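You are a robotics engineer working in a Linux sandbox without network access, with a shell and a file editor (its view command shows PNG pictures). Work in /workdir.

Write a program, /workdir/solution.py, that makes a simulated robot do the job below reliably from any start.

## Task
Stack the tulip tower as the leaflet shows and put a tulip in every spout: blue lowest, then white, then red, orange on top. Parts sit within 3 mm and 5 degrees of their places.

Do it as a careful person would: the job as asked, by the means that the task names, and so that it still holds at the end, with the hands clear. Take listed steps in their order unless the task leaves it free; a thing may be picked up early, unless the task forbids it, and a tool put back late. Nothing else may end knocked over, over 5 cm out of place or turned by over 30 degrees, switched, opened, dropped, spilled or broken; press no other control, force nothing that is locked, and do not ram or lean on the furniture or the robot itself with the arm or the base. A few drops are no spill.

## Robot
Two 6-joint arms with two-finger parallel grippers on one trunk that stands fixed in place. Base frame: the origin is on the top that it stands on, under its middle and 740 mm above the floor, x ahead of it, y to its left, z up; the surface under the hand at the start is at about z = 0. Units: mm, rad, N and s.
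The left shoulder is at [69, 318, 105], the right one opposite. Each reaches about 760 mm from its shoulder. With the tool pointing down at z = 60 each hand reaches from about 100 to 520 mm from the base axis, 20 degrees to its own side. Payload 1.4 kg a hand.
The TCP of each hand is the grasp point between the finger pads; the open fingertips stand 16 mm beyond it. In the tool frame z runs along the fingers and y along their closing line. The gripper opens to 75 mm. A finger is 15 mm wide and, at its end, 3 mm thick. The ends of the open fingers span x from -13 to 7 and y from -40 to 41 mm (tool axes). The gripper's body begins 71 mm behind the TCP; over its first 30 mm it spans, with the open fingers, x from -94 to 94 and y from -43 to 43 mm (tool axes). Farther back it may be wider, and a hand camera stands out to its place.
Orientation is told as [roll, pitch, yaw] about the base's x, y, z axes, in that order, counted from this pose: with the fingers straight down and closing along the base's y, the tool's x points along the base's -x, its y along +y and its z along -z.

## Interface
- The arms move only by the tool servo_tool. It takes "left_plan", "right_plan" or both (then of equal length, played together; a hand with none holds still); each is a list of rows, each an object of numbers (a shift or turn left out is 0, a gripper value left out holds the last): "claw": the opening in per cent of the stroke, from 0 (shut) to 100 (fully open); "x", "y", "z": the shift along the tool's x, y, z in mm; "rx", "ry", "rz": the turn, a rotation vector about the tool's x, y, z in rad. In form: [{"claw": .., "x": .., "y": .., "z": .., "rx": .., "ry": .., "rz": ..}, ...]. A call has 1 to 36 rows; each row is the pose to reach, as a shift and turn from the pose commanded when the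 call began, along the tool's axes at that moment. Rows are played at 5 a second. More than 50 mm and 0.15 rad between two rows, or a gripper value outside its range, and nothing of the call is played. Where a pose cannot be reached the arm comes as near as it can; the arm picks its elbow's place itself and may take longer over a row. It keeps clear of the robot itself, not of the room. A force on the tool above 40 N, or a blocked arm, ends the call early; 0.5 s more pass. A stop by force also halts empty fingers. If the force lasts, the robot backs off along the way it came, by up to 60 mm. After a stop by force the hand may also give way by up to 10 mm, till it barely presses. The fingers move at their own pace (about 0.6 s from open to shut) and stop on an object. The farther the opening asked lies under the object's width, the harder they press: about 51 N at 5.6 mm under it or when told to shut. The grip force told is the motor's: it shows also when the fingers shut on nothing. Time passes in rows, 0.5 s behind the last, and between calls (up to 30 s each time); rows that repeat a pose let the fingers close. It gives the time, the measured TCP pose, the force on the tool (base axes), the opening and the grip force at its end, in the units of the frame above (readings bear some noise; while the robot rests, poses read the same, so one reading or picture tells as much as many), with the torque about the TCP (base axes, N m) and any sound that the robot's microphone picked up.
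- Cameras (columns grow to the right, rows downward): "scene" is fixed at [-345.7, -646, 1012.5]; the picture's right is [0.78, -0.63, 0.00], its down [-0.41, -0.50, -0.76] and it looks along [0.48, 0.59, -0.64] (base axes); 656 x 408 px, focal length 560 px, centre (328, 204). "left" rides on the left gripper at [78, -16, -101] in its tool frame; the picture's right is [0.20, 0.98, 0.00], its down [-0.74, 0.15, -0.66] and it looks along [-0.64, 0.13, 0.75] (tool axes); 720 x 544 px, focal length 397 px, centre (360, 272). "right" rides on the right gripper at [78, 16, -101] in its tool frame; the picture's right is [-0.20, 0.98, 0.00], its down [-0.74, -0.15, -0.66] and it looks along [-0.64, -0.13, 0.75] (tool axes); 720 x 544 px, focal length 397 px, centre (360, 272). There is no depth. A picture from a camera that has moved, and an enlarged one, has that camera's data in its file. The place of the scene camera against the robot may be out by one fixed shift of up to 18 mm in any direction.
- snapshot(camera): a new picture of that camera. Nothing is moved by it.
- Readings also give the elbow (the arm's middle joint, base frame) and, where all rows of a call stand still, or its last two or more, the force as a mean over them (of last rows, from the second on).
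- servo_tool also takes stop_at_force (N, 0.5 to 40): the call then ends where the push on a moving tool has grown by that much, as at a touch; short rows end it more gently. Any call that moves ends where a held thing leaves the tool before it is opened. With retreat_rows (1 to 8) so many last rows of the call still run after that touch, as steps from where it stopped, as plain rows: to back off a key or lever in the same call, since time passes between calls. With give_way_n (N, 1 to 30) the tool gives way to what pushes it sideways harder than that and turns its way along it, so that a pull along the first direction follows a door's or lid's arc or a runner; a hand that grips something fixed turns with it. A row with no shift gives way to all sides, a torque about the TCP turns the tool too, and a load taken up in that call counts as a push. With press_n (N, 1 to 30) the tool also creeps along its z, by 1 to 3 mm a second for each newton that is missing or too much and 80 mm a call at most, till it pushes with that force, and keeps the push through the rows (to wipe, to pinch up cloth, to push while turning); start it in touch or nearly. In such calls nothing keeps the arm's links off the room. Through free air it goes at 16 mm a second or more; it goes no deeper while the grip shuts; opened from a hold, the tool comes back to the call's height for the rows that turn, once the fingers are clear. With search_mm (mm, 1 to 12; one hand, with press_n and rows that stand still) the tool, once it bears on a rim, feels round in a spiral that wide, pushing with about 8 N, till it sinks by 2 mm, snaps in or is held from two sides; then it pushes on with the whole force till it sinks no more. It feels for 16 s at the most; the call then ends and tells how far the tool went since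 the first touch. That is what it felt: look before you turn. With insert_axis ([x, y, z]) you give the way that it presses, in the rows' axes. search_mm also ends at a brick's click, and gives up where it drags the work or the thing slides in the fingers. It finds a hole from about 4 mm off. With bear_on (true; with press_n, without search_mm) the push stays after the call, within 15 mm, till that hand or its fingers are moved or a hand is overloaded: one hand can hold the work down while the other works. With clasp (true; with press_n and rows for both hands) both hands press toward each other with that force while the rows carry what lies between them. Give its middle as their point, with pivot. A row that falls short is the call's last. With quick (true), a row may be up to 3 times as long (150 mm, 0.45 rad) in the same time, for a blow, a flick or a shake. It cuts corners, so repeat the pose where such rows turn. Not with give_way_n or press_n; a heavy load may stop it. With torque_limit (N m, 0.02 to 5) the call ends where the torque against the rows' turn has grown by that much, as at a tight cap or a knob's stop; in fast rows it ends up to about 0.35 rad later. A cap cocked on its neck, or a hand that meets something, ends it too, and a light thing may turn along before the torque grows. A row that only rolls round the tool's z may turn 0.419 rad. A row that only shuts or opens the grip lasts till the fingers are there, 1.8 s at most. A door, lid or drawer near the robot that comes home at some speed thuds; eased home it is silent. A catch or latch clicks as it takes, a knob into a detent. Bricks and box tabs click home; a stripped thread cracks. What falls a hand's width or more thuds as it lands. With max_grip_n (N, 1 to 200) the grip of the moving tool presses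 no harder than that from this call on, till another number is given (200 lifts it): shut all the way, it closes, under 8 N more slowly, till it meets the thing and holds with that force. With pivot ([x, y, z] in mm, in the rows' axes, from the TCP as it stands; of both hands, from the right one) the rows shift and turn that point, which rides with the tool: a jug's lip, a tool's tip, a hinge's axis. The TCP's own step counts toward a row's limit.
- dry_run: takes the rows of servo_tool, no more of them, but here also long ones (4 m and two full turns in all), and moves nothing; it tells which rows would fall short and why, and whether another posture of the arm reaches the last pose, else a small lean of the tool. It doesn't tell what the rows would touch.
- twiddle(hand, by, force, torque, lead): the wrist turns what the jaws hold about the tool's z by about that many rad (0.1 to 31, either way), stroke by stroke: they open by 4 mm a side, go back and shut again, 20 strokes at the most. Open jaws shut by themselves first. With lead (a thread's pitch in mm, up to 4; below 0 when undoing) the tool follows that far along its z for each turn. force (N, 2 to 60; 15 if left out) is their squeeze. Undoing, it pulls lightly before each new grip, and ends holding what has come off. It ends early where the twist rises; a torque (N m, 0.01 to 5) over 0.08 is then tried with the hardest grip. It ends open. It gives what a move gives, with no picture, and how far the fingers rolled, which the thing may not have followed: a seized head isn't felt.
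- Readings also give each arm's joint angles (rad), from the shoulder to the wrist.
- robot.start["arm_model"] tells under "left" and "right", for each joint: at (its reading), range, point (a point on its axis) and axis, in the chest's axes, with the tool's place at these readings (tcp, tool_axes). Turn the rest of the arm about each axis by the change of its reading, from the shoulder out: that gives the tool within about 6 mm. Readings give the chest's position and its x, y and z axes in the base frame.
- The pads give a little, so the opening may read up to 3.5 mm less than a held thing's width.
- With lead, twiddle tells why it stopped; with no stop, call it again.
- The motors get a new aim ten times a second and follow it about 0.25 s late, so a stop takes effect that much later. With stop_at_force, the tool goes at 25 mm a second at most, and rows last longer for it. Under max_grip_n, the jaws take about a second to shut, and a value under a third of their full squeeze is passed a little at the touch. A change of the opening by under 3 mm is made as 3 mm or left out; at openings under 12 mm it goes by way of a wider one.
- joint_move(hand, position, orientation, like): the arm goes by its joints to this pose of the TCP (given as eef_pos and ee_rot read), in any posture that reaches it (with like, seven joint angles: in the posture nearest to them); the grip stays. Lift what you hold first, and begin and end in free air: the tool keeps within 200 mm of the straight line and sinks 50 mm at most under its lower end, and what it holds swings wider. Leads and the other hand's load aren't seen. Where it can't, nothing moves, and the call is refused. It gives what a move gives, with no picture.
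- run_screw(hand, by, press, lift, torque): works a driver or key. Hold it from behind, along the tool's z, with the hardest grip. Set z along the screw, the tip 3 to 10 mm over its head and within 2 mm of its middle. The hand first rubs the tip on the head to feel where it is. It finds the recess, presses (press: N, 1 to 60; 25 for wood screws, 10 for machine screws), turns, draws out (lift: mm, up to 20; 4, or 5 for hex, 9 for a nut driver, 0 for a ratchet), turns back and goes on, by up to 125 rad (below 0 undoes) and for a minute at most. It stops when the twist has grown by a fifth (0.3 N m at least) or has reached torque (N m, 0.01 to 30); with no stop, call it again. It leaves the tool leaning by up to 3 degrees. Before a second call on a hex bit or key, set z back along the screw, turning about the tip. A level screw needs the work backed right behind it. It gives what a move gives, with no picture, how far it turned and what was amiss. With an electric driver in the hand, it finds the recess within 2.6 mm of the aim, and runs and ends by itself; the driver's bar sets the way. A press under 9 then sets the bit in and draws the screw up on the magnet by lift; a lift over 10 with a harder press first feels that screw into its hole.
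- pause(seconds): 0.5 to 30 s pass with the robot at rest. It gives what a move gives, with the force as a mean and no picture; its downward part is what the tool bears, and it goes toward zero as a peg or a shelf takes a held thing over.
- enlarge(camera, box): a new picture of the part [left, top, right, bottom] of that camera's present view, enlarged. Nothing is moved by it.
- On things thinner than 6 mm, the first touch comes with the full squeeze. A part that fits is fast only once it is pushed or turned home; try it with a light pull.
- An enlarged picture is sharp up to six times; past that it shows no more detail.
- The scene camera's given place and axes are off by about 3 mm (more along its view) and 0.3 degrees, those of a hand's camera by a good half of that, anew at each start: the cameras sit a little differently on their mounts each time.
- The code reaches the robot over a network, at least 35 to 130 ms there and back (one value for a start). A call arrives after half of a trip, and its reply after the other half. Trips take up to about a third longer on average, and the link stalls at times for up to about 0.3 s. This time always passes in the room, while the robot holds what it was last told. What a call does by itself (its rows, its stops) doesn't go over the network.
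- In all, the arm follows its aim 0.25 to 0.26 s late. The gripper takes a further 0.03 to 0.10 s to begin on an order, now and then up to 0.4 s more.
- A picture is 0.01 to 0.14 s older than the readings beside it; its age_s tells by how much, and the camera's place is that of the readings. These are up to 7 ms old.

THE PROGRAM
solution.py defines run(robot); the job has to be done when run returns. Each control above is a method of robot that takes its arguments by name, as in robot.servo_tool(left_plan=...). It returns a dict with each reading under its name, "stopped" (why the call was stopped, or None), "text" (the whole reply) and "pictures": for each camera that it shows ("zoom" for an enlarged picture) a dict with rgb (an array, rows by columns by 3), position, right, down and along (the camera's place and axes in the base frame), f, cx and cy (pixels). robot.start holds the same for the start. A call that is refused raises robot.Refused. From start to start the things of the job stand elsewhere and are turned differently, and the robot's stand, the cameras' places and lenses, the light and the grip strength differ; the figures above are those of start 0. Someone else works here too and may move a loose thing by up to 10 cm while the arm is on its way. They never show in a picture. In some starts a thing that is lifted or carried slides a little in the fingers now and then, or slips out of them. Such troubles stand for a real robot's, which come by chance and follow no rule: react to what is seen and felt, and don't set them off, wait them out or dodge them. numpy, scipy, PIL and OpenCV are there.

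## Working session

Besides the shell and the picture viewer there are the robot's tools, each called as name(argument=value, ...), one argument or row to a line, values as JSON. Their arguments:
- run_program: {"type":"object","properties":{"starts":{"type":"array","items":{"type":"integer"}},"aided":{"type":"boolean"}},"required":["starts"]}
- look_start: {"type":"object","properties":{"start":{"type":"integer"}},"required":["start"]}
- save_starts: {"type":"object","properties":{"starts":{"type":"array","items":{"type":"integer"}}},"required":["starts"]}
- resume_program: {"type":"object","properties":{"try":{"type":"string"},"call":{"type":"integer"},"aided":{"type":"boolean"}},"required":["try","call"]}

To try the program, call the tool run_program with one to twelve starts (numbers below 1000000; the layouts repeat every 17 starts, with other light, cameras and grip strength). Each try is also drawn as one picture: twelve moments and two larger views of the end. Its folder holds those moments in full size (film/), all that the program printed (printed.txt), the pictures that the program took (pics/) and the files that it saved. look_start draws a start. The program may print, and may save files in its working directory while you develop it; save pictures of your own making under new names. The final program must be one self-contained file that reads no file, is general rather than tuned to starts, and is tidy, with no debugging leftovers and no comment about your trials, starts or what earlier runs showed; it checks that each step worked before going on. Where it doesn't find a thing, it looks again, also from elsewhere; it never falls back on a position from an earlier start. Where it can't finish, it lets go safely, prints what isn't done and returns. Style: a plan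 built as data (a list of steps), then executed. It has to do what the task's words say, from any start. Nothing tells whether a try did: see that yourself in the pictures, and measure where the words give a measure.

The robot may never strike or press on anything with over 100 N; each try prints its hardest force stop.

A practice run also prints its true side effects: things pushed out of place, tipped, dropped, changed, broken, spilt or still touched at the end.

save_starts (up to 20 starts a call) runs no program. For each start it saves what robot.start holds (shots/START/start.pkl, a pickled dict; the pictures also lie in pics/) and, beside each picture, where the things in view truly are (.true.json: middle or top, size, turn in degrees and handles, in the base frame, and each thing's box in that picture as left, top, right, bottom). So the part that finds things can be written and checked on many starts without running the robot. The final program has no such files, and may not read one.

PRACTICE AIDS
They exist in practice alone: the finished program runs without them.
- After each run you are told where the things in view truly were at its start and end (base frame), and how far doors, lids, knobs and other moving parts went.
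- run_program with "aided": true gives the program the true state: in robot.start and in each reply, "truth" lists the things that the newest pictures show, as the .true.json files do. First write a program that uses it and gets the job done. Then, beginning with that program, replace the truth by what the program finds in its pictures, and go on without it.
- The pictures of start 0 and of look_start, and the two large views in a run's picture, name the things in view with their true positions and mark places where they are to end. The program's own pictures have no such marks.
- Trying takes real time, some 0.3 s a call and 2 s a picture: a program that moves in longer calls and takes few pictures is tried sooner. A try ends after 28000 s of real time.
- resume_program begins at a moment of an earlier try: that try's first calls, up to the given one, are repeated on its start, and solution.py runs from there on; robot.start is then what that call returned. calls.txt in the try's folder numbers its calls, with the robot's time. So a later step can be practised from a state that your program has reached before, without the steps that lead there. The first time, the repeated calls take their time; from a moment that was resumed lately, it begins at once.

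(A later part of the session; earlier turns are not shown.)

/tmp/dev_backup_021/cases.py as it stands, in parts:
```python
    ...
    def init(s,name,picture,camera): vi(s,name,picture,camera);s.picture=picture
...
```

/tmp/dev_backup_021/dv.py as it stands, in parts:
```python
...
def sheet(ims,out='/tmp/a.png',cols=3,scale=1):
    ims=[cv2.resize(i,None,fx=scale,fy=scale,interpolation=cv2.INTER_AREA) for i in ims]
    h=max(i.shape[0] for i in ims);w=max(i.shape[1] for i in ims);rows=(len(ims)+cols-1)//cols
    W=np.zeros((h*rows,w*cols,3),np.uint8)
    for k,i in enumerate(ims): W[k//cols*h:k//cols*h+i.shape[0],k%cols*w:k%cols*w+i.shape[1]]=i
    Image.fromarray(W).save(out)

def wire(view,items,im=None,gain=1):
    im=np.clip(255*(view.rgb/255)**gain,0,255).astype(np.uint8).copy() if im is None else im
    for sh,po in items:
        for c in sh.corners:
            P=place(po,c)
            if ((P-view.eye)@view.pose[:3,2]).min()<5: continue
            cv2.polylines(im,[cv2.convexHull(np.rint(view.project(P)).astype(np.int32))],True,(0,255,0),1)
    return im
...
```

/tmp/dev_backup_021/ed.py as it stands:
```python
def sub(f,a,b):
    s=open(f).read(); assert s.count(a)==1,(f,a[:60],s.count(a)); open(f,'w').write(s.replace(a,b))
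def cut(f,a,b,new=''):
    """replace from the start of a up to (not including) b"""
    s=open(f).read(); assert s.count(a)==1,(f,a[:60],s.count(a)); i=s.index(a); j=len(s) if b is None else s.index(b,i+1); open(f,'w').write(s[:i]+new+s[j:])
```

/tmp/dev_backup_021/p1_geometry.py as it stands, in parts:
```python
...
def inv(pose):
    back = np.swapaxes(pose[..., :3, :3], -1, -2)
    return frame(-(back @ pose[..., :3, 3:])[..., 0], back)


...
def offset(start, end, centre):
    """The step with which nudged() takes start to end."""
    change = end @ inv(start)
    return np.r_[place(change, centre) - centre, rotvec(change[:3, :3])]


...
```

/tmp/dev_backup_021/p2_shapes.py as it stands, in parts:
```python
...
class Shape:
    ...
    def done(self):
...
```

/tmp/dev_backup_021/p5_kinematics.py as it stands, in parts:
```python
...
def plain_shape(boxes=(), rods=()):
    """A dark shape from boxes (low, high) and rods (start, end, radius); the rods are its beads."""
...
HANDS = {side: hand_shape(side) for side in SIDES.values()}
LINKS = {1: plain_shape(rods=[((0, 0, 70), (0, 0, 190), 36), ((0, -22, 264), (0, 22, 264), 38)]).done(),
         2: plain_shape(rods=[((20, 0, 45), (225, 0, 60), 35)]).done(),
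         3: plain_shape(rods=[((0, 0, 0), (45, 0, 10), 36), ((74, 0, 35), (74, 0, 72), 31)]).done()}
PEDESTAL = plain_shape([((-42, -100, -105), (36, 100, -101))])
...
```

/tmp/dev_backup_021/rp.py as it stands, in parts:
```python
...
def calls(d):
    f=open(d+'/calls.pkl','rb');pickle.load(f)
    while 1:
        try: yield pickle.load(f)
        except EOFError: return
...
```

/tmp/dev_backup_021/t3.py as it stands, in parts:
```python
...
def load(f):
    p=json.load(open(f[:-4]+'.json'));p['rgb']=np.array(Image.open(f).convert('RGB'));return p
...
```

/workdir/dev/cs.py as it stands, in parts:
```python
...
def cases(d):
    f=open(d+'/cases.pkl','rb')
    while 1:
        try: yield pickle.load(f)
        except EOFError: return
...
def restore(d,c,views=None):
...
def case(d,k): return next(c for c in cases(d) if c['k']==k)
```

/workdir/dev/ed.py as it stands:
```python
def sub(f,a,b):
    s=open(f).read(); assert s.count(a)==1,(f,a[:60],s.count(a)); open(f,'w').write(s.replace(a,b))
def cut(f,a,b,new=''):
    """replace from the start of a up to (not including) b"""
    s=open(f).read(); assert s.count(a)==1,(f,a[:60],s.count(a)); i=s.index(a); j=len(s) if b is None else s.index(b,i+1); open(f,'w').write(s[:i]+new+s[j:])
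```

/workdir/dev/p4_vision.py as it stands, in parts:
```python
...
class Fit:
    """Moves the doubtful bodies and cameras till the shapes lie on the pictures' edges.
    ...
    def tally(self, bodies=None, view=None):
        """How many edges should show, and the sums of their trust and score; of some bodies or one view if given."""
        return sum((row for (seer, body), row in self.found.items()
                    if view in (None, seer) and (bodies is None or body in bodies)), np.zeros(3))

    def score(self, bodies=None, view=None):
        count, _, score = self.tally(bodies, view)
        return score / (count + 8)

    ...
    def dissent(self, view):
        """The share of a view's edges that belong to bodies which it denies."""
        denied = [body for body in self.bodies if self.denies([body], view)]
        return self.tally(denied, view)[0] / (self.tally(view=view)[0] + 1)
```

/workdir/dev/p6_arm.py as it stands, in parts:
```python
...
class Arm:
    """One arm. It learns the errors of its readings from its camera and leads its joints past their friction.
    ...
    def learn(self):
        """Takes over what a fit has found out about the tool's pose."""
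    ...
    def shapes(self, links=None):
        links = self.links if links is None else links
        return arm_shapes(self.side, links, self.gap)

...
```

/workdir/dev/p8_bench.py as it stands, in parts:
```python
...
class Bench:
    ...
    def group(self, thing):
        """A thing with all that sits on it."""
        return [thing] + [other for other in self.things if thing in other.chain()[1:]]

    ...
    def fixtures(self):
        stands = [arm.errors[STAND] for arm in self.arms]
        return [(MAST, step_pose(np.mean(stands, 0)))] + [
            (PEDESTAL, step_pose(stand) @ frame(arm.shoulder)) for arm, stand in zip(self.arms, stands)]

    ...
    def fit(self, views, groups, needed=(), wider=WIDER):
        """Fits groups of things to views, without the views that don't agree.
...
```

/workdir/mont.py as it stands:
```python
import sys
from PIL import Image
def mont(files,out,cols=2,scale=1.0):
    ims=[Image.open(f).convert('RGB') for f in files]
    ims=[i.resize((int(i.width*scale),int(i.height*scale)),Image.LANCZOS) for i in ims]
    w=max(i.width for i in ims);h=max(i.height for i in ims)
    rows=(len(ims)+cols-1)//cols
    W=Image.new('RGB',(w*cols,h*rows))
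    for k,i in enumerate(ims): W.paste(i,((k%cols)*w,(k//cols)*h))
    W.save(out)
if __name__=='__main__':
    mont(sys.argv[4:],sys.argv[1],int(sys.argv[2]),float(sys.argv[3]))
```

```bash
cd /workdir/dev; cat > f3.py <<'E'
from cs import *
import sys
made=[];init=Fit.__init__;imp=Fit.improve
def spy(f,*a): f.n=0;init(f,*a);f.s0=f.score();made.append(f)
def spy2(f,s): f.n+=1;imp(f,s)
Fit.__init__=spy;Fit.improve=spy2
chis=[];learn=Arm.learn
def lspy(a):
    st=offset(a.links[6],a.tool.local,a.links[6,:3,3]);chis.append(st@np.linalg.inv(a.effects@a.doubt@a.effects.T)@st);learn(a)
Arm.learn=lspy
for d in sys.argv[2:]:
    n=w=0;T=0;chis.clear()
    for c in cases(d):
        if c['k']%int(sys.argv[1]): continue
        b,views,groups,needed=restore(d,c);b.surveyed=True;made.clear();t=time.process_time()
        r=b.fit(views,groups,needed);T+=time.process_time()-t;n+=1;f=made[0];w+=f.n>0
        low=[(x.kind.name[:5],v.name[0],'%.2f/%d'%(f.score(b.group(x),v),f.tally(b.group(x),v)[0])) for v in views for x in b.things if x.parent is None and f.tally(b.group(x),v)[0]>45 and f.score(b.group(x),v)<.3]
        if (r is not None)!=c['ok'] or len(made)>1 or f.score()>f.s0+.01 or low:
            print(d[-11:],c['k'],c['stack'][0:2],'old',c['ok'],'new',r is not None,[v.name[0] for v in r.views] if r else '','%.2f>%.2f'%(f.s0,f.score()),' '.join('%s:%.2f,%.2f'%(v.name[0],f.score(None,v),f.dissent(v)) for v in views),low,flush=True)
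    print(d[-11:],'n',n,'wide',w,'%.1fs'%(T/n),'chi',np.percentile(chis,[50,80,95,100]),flush=True)
E
export OMP_NUM_THREADS=1 OPENBLAS_NUM_THREADS=1; (python f3.py 2 ../runs/021_start{2,3,7} ../runs/020_start{1,22} > /tmp/o1.txt 2>&1 &); timeout 560 python f3.py 2 ../runs/021_start{0,9} ../runs/020_start{6,8}; cat /tmp/o1.txt
```

```text
/021_start0 2 ['orient', 'inspect'] old True new True ['l'] 0.32>0.61 l:0.61,0.00 []
/021_start0 4 ['orient', 'inspect'] old True new True ['r'] 0.62>0.62 r:0.62,0.20 [('large', 'r', '0.25/62')]
/021_start0 8 ['orient', 'inspect'] old True new True ['r'] 0.70>0.72 r:0.72,0.00 []
/021_start0 14 ['look', 'sight'] old False new False  0.40>0.53 l:0.53,0.36 [('spire', 'l', '0.18/88')]
/021_start0 16 ['look', 'sight'] old False new False  0.40>0.56 l:0.56,0.35 [('spire', 'l', '0.19/88')]
/021_start0 18 ['look', 'sight'] old False new False  0.39>0.47 l:0.47,0.50 [('small', 'l', '0.22/70')]
/021_start0 20 ['look', 'sight'] old False new False  0.41>0.55 l:0.55,0.33 [('spire', 'l', '0.30/82')]
/021_start0 22 ['look', 'sight'] old False new True ['l'] 0.40>0.62 l:0.62,0.13 []
/021_start0 n 11 wide 10 1.4s chi [ 9.77 34.03 43.02 44.33]
/021_start9 38 ['look', 'confirm'] old True new True ['r', 'l', 's'] 0.72>0.75 r:0.74,0.00 l:0.77,0.00 s:0.61,0.00 []
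/021_start9 n 68 wide 9 1.0s chi [ 0.56  1.41  2.47 75.88]
/020_start6 8 ['orient', 'inspect'] old False new True ['r'] 0.64>0.64 r:0.64,0.00 []
/020_start6 68 ['look', 'sight'] old False new True ['r'] 0.71>0.71 r:0.71,0.00 []
/020_start6 70 ['look', 'sight'] old False new True ['r'] 0.71>0.71 r:0.71,0.00 []
/020_start6 n 67 wide 8 1.0s chi [0.48 1.22 2.3  4.62]
/020_start8 68 ['look', 'measure'] old True new True ['r', 'l', 's'] 0.76>0.76 r:0.78,0.06 l:0.40,0.00 s:0.70,0.00 [('holde', 's', '0.24/45')]
/020_start8 90 ['look', 'sight'] old True new False  0.76>0.76 l:0.76,0.00 []
/020_start8 116 ['look', 'sight'] old True new True ['r'] 0.66>0.71 r:0.71,0.00 []
/020_start8 n 70 wide 12 0.9s chi [0.54 1.2  2.32 6.11]
/021_start2 0 ['orient', 'inspect'] old True new True ['l'] 0.65>0.67 l:0.67,0.00 []
/021_start2 2 ['orient', 'inspect'] old True new True ['l'] 0.61>0.64 l:0.64,0.00 []
/021_start2 n 66 wide 8 0.8s chi [ 0.53  1.56  4.31 33.66]
/021_start3 0 ['orient', 'inspect'] old True new True ['l'] 0.58>0.65 l:0.65,0.00 []
/021_start3 4 ['orient', 'inspect'] old True new True ['r'] 0.68>0.74 r:0.74,0.00 []
/021_start3 n 62 wide 7 1.0s chi [ 0.75  1.52  4.4  25.33]
/021_start7 0 ['orient', 'inspect'] old True new True ['l'] 0.56>0.67 l:0.67,0.00 []
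/021_start7 38 ['look', 'sight'] old False new False  0.65>0.65 l:0.65,0.21 [('small', 'l', '0.03/71')]
/021_start7 54 ['look', 'sight'] old True new True ['l'] 0.63>0.67 l:0.67,0.00 []
/021_start7 88 ['look', 'measure'] old True new True ['l', 's'] 0.76>0.76 l:0.82,0.00 r:0.70,0.16 s:0.74,0.00 []
/021_start7 134 ['look', 'measure'] old True new True ['l', 'r'] 0.66>0.66 l:0.75,0.00 r:0.79,0.00 s:0.30,0.56 [('plint', 's', '0.14/112')]
/021_start7 136 ['look', 'measure'] old True new True ['l', 'r'] 0.67>0.67 l:0.74,0.00 r:0.78,0.00 s:0.42,0.22 [('plint', 's', '0.19/116')]
/021_start7 138 ['look', 'measure'] old True new True ['l', 'r'] 0.67>0.67 l:0.77,0.00 r:0.77,0.00 s:0.36,0.44 [('plint', 's', '0.19/135')]
/021_start7 140 ['look', 'measure'] old True new True ['l', 'r'] 0.68>0.68 l:0.79,0.00 r:0.78,0.00 s:0.41,0.49 [('plint', 's', '0.14/163')]
/021_start7 142 ['look', 'measure'] old True new True ['l', 'r', 's'] 0.68>0.68 l:0.79,0.00 r:0.77,0.00 s:0.42,0.50 [('plint', 's', '0.16/164')]
/021_start7 144 ['look', 'measure'] old True new True ['l', 'r', 's'] 0.68>0.68 l:0.79,0.00 r:0.78,0.00 s:0.43,0.48 [('plint', 's', '0.16/166')]
```

```bash
cd /workdir/runs; sleep 100; tail -n +19 /tmp/o1.txt; grep -n "fit 9[01] \|fit 89 " 020_start8/dev.log | cut -c1-250; python /workdir/mont.py /tmp/a.png 2 1 020_start8/fits/090_left.jpg 021_start7/fits/140_scene.jpg 021_start7/fits/088_right.jpg 021_start7/fits/140_left.jpg
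```

```text
/021_start7 164 ['look', 'measure'] old True new True ['r', 'l'] 0.73>0.73 r:0.77,0.00 l:0.70,0.00 s:0.59,0.00 []
/021_start7 168 ['look', 'measure'] old True new True ['r', 'l', 's'] 0.79>0.81 r:0.84,0.00 l:0.75,0.00 s:0.77,0.00 []
/021_start7 170 ['look', 'measure'] old True new True ['r', 'l', 's'] 0.76>0.79 r:0.80,0.00 l:0.72,0.00 s:0.76,0.00 []
/021_start7 172 ['look', 'measure'] old True new True ['r', 'l', 's'] 0.77>0.80 r:0.81,0.00 l:0.72,0.00 s:0.78,0.00 []
/021_start7 174 ['look', 'measure'] old True new True ['r', 'l', 's'] 0.78>0.80 r:0.81,0.00 l:0.72,0.00 s:0.77,0.00 []
/021_start7 176 ['look', 'measure'] old True new True ['r', 'l', 's'] 0.78>0.80 r:0.83,0.00 l:0.73,0.00 s:0.77,0.00 []
/021_start7 n 92 wide 31 1.2s chi [  0.59   1.43  23.49 124.42]
/020_start1 10 ['orient', 'inspect'] old False new True ['r'] 0.59>0.59 r:0.59,0.00 []
/020_start1 12 ['orient', 'inspect'] old False new False  0.31>0.36 r:0.36,0.00 []
/020_start1 36 ['look', 'measure'] old False new True ['l', 's'] 0.57>0.57 r:0.54,0.55 l:0.53,0.00 s:0.62,0.00 []
/020_start1 46 ['look', 'sight'] old False new True ['l'] 0.52>0.56 l:0.56,0.09 []
/020_start1 48 ['look', 'sight'] old False new True ['l'] 0.57>0.57 l:0.57,0.09 []
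/020_start1 50 ['look', 'sight'] old False new True ['l'] 0.56>0.56 l:0.56,0.09 []
/020_start1 52 ['look', 'sight'] old False new True ['l'] 0.56>0.56 l:0.56,0.09 []
/020_start1 54 ['look', 'sight'] old False new True ['l'] 0.57>0.57 l:0.57,0.09 []
/020_start1 n 27 wide 10 1.0s chi [1.06 2.28 3.49 5.06]
020_start22 n 25 wide 6 0.7s chi [0.72 1.24 1.83 2.07]
191:  fit 89 call 443 r:0.51/333 l:0.64/432 s:0.77/498 | white:0.77/214 | white [-1.   0.4 -1. ] [2.4 2.9 0.2] 0.8s
194:  fit 90 call 448 l:0.66/332 | white:0.35/23 | white [-0.1 -0.1  0.1] [ 2.1 -1.6 -0. ] 0.2s
195:  fit 91 call 450 l:0.71/413 | white:0.55/34 0.2s
```

View /tmp/a.png

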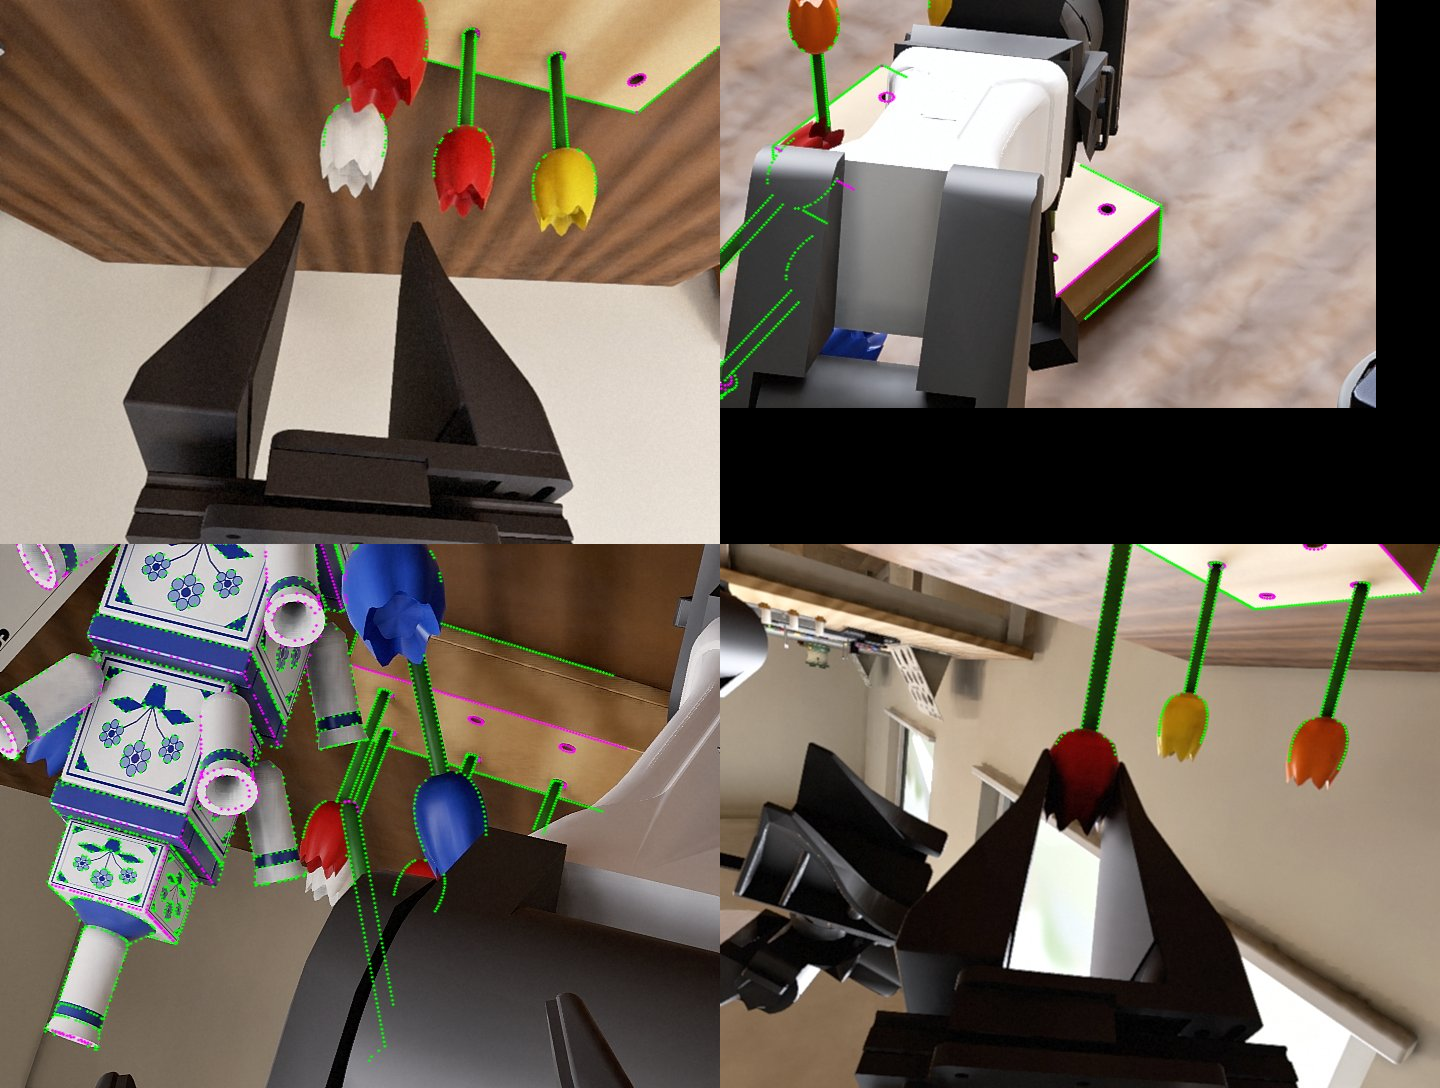

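```bash
cd /workdir/dev; cat > f4.py <<'E'
from cs import *
import sys
ims=[]
for d,k,names in [('021_start7',140,'s'),('021_start7',88,'r'),('021_start27',92,'s'),('021_start7',164,'s')]:
    d='../runs/'+d;b,views,groups,needed=restore(d,case(d,k))
    for v in views:
        if v.name[0] in names: ims.append(wire(v,[s for a in b.arms for s in a.shapes()[:3]]+b.fixtures(),gain=.7))
for d,k in [('021_start3',40),('021_start9',100)]:
    d='../runs/'+d;c=case(d,k);b,views,groups,needed=restore(d,c)
    print(c['n'],sorted(glob.glob(d+'/film/*'))[:3])
sheet(ims,cols=2)
E
export OMP_NUM_THREADS=1 OPENBLAS_NUM_THREADS=1; python f4.py; ls ../runs/021_start7/pics | head; ls ../runs/021_start7/film
```

```text
183 ['../runs/021_start3/film/00_0s.png', '../runs/021_start3/film/01_29s.png', '../runs/021_start3/film/02_66s.png']
513 ['../runs/021_start9/film/00_0s.png', '../runs/021_start9/film/01_29s.png', '../runs/021_start9/film/02_72s.png']
000_left.json
000_left.png
000_right.json
000_right.png
000_scene.json
000_scene.png
001_scene.json
001_scene.png
002_zoom.json
002_zoom.png
00_0s.png
01_39s.png
02_86s.png
03_146s.png
04_235s.png
05_364s.png
06_506s.png
07_700s.png
08_869s.png
09_1077s.png
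10_1269s.png
11_1504s.png
```

View /tmp/a.png

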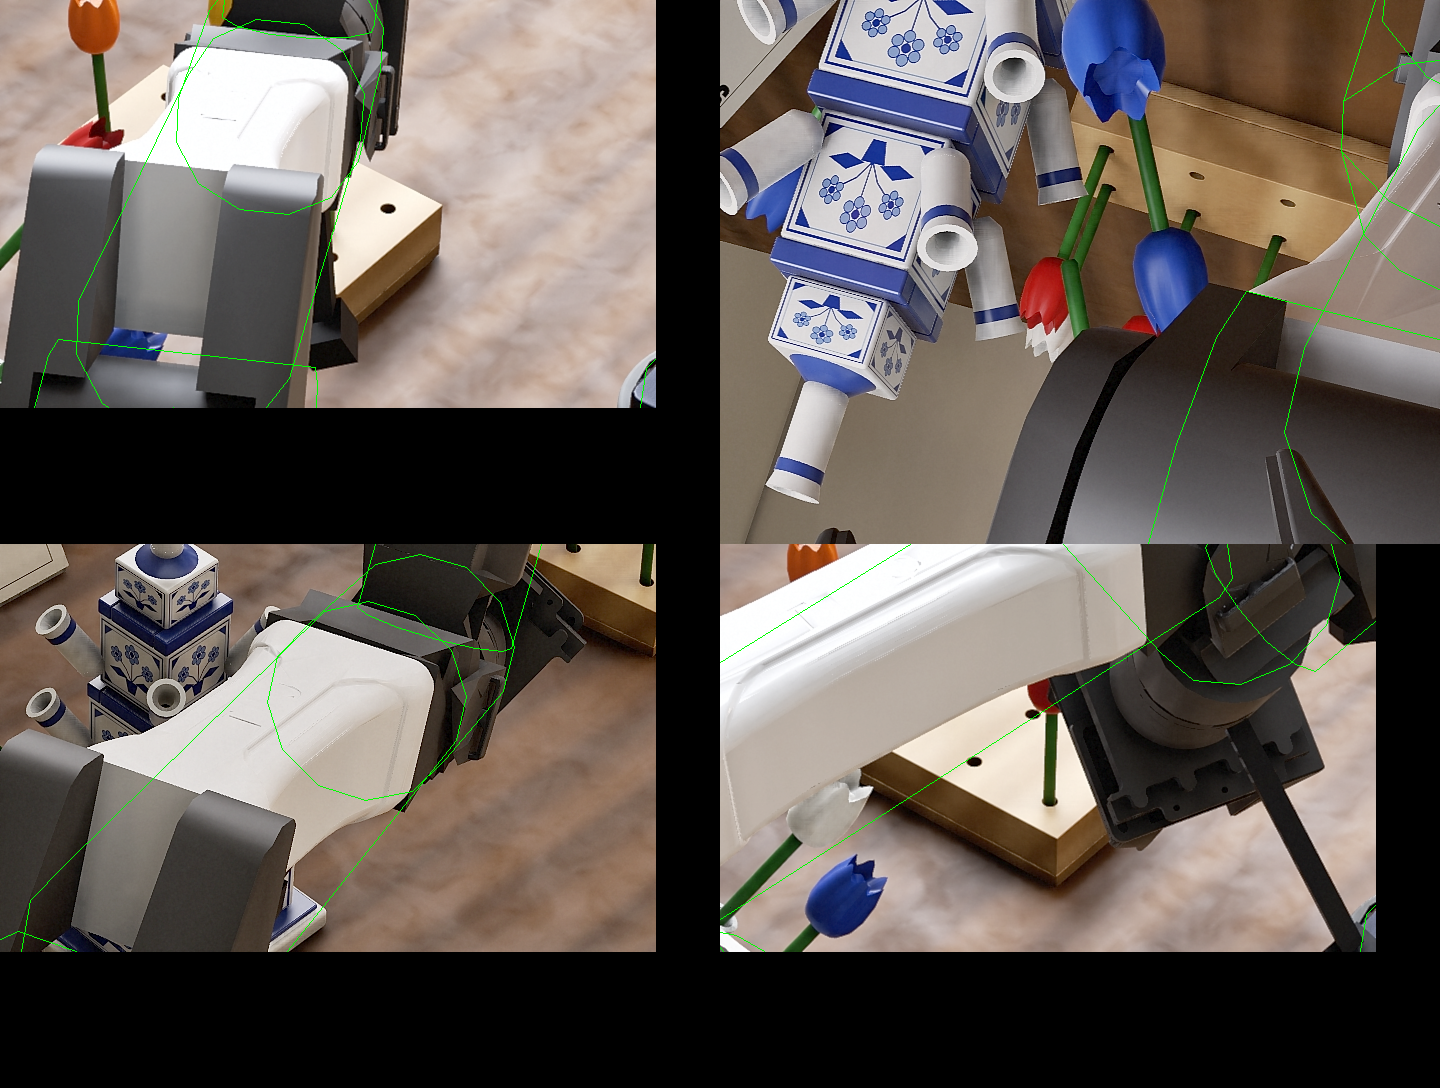

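```bash
cd /workdir/dev; python - <<'E'
from ed import *
cut('p5_kinematics.py','LINKS = {1','         3: plain','''LINKS = {1: plain_shape(rods=[((0, 0, 70), (0, 0, 215), 36), ((0, -34, 264), (0, 34, 264), 38)]).done(),
         2: plain_shape(rods=[((10, -22, 10), (60, -22, 60), 27), ((10, 22, 10), (60, 22, 60), 27),
                              ((80, 0, 58), (225, 0, 60), 35)]).done(),
''')
E
export OMP_NUM_THREADS=1 OPENBLAS_NUM_THREADS=1; sed -i "s/^sheet(ims,cols=2)/sheet(ims,cols=2,scale=.7)/" f4.py; python f4.py; grep -n -v '^  recog' ../runs/021_start7/dev.log | grep -v "^[0-9]*:  fit" | cut -c1-150 | tail -90
```

```text
183 ['../runs/021_start3/film/00_0s.png', '../runs/021_start3/film/01_29s.png', '../runs/021_start3/film/02_66s.png']
513 ['../runs/021_start9/film/00_0s.png', '../runs/021_start9/film/01_29s.png', '../runs/021_start9/film/02_72s.png']
231:   stage [ 1.  11.7  0.9]
233:   misfit [ 0.5 -0.8  1.9]
235:   after True [0.8 1.6 5.3]
236:ITEM white tulip right 30 1+0 medium tier call 555 cpu 156 real 1505
240:   misfit [ 4.3 48.7  1.3]
242:   misfit [ 1.8 35.9  0.4]
243:   stage [ 0.6 20.2  0.1]
245:   misfit [1.  0.6 0.1]
247:   after True [ 0.5 -0.4  4. ]
248:ITEM red tulip left 70 3+3 small tier call 586 cpu 164 real 1581
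252:   misfit [ 1.9 48.   2.1]
254:   misfit [ 0.7 36.1  0.2]
255:   stage [ 0.8 19.6  0.1]
257:   misfit [ 1.4 -0.1  0.4]
259:   after True [ 0.3 -0.1  3.5]
260:ITEM red tulip right 50 1+2 small tier call 614 cpu 172 real 1661
264:   misfit [ 4.2 55.2  0.9]
266:   misfit [ 1.4 37.7  0.2]
267:   stage [ 2.9 13.3  0.2]
269:   misfit [0.9 0.1 1.4]
271:   after True [0.8 0.5 4.2]
272:ITEM red tulip right 30 0+0 small tier call 644 cpu 177 real 1768
276:   misfit [820.  290.1  37.1]
278:   misfit [ 2.4 35.3  0.3]
280:   misfit [ 0.8 36.1  0.2]
281:   stage [ 0.5 19.1  0.3]
283:   misfit [ 0.5 -0.4  0.5]
285:   after True [ 1.  -0.6  3.7]
286:TROUBLE 688 no arm can bring the red tulip to its place
287:TROUBLE 688 no arm can bring the red tulip to its place
288:ITEM red tulip left 50 3+12 None call 688 cpu 203 real 1995
291:TROUBLE 703 no clear way for the left arm
292:ITEM red tulip left 50 0+0 holder call 703 cpu 209 real 2073
297:   misfit [ 0.7 49.2  1.5]
302:   misfit [ 0.5 35.   0.3]
303:   stage [ 4.6 23.5  1.1]
308:   misfit [13.7 24.2  1.4]
313:   misfit [19.4 24.2  3.2]
315:   misfit [ 2.1 34.9  0.3]
317:   misfit [ 0.5 35.8  0.2]
318:   stage [ 5.8 24.2  1.3]
320:   misfit [15.2 23.9  1.4]
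322:   misfit [18.8 23.9  4.2]
324:   misfit [ 0.8 34.4  0.1]
325:   stage [ 1.1 17.5  0.3]
327:   misfit [0.2 0.3 0. ]
329:   after True [ 0.8 -0.1  4.7]
330:ITEM red tulip right 50 2+11 None call 756 cpu 233 real 2287
334:   misfit [ 2.3 20.4  0.9]
336:   misfit [1.1 6.3 0.9]
338:   misfit [1.8 8.1 1.6]
340:   misfit [1.9 9.  1.8]
342:   misfit [3.9 9.4 2.1]
344:   misfit [3.5 9.2 1.4]
346:   misfit [ 5.2 11.1  2.5]
348:   misfit [3.3 9.1 1.2]
350:   misfit [ 5.5 12.5  3. ]
351:TROUBLE 810 the red tulip doesn't go home
352:ITEM red tulip right 51 0+0 holder call 810 cpu 242 real 2447
357:   misfit [ 5.2 46.2  0.3]
359:   misfit [ 2.3 53.3  0.5]
361:   misfit [ 1.6 33.3  0.4]
362:   stage [ 0.7 18.7  0.3]
364:   misfit [ 0.7 -0.5  0.4]
366:   after True [ 0.6 -0.2  2.4]
367:ITEM red tulip right 50 2+11 None call 840 cpu 255 real 2552
371:   misfit [ 1.8 18.9  1.1]
373:   misfit [2.3 6.6 1.4]
375:   misfit [3.3 7.3 1.5]
377:   misfit [2.  7.  0.9]
379:   misfit [3.3 8.7 2. ]
381:   misfit [3.4 8.8 1.6]
383:   misfit [4.1 9.2 1.8]
385:   misfit [2.9 9.3 1.6]
387:   misfit [3.8 9.9 2. ]
388:TROUBLE 892 the red tulip doesn't go home
389:TROUBLE 892 no arm can bring the red tulip to its place
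390:TROUBLE 892 no arm can bring the red tulip to its place
391:TROUBLE 892 no arm can bring the red tulip to its place
392:TROUBLE 892 no arm can bring the red tulip to its place
393:TROUBLE 892 no arm can bring the red tulip to its place
394:ITEM red tulip right 51 0+0 holder call 892 cpu 282 real 2699
396:   misfit [ 5.3 49.6  0.4]
398:   misfit [ 1.6 53.5  0.8]
400:   misfit [ 3.1 36.9  0.5]
402:   misfit [ 0.5 36.8  0.1]
403:   stage [ 1.  17.7  0.3]
405:   misfit [ 0.7 -0.4  0.3]
407:   after True [ 1.  -0.3  3.1]
408:END cpu 295 real 2842
```

View /tmp/a.png

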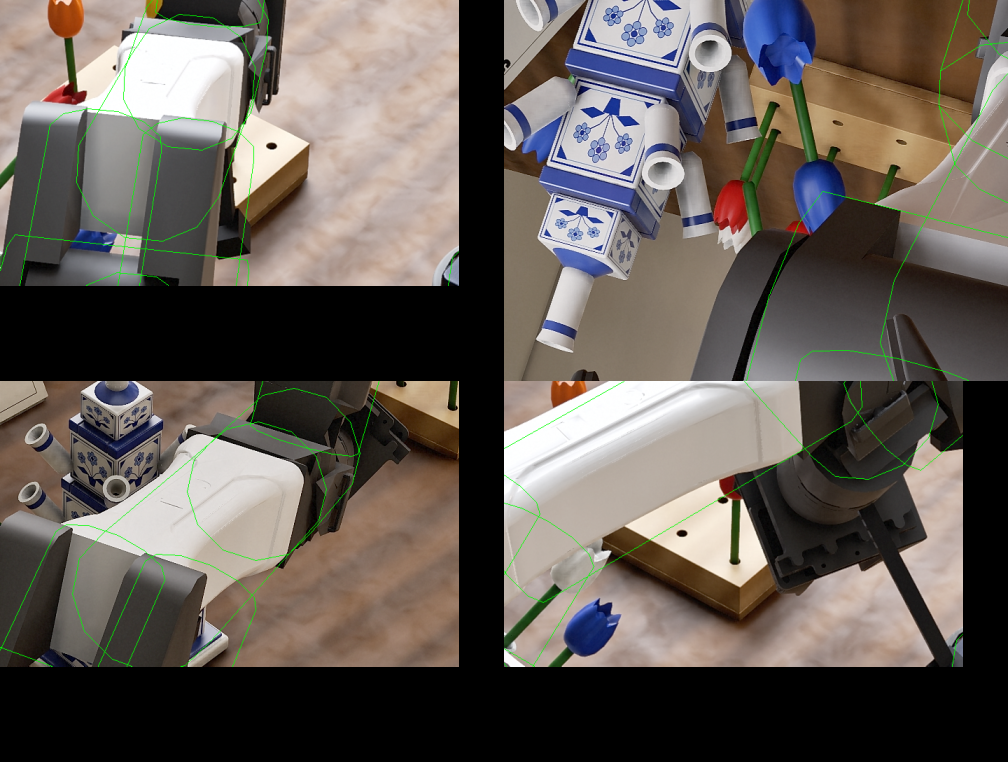

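```bash
cd /workdir/dev; cat t12.py | head -40; cat t7.py; python - <<'E'
import pickle
s=pickle.load(open('../runs/021_start7/calls.pkl','rb'));print(s['arm_model']['left']['range'])
E
```

```text
from t11 import *
b=world('../runs/017_start7');build(b);arm=b.arms[0];N=72
turns=spin(EZ*np.arange(N)[:,None]*2*np.pi/N)
def lee(q,o):
    m=arm.motors_for(q);lo,hi=np.maximum(arm.limits[0],SAFE_ANGLES[0]),np.minimum(arm.limits[1],SAFE_ANGLES[1])
    p=np.cumsum(m[...,1:4],-1);out=20+UPPER_ARM*np.sin(p[...,0])+FOREARM[0]*np.cos(p[...,1])+FOREARM[2]*np.sin(p[...,1])+WRIST*np.cos(p[...,2])
    return np.nan_to_num(np.minimum(np.minimum(m-lo,hi-m).min(-1)-.02,(out-o)/200),nan=-9),out
for k in (LARGE,MEDIUM,SMALL,SPIRE):
    t=b.all(k)[0]
    for seat in t.kind.seats['spout']:
        p=t.pose@seat
        if (p[0,2]<0 and p[1,2]>0) or k is SPIRE:
            w=Place(t,seat);sp=Space(arm,b.scenery(),38)
            for o in (55,35):
              res=[]
              for short,dx in ((0,0),(-12,0),(-24,0),(-24,-18),(-36,0),(-36,-25)):
                best=(-9,)
                for tilt in range(20,91,5):
                    g=grip_pose(tilt,0,98,short)@frame(-dx*EX);T=w.pose@turns@g
                    Q=np.array([raw(arm,frame(s*w.up)@T) for s in (0,50)]);L,out=lee(Q,o);C=np.array([sp.clearance(np.nan_to_num(q)) for q in Q])
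                    S=np.minimum(L,C/100).min(0);j=S.argmax()
                    if S[j]>best[0]: best=(S[j],tilt,out[:,j].min(),C[:,j].min())
                res.append('(%d,%d):%.2f t%d o%d c%d'%(short,dx,*best))
              print(k.name[:5],o,*res)
"""offline plan feasibility on surveyed worlds"""
from w import *
for d in sys.argv[1:]:
    b=world(d);b.read_holder=lambda h:0;J=Job(b);t=time.time();out=[]
    for step in PLAN:
        for _ in range(14):
            if J.done(step): break
            try: th,take,give,goal=J.next_move(step)
            except Trouble as e:
                out.append('FAIL-'+step.kind.name[:3]);take=None
                c=[x for x in b.all(step.kind) if x not in J.placed(step)]
                if not c: break
                th=c[0];goal=J.planner.free_places(b.all(step.base)[0],step.seat)[0]
            b.put(th,goal);th.seat=goal.seat if goal.parent else None
            if take: out.append('%s%s%d%s:%.0f+%.0f'%('' if goal.parent and goal.parent.kind is step.base else '>'+th.kind.name[:3]+('h' if goal.parent else 't'),take.arm.name[0].upper(),round(np.degrees(np.arctan2(take.grip[0,2],-take.grip[2,2]))),'d'*(round(take.grip[0,3])>5 and th.kind.is_tulip),take.cost,give.cost))
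    print(d.split('start')[1],b.all(PLINTH)[0].pose[:2,3].round(),*out,'%.0fs'%(time.time()-t),flush=True)
[[-2.58309, 3.01942], [-1.53589, 2.05949], [0.0, 0.0], [0.03491, 3.05433], [-1.53589, 1.53589], [0.03491, 3.10669], [-2.05949, 2.05949]]
```

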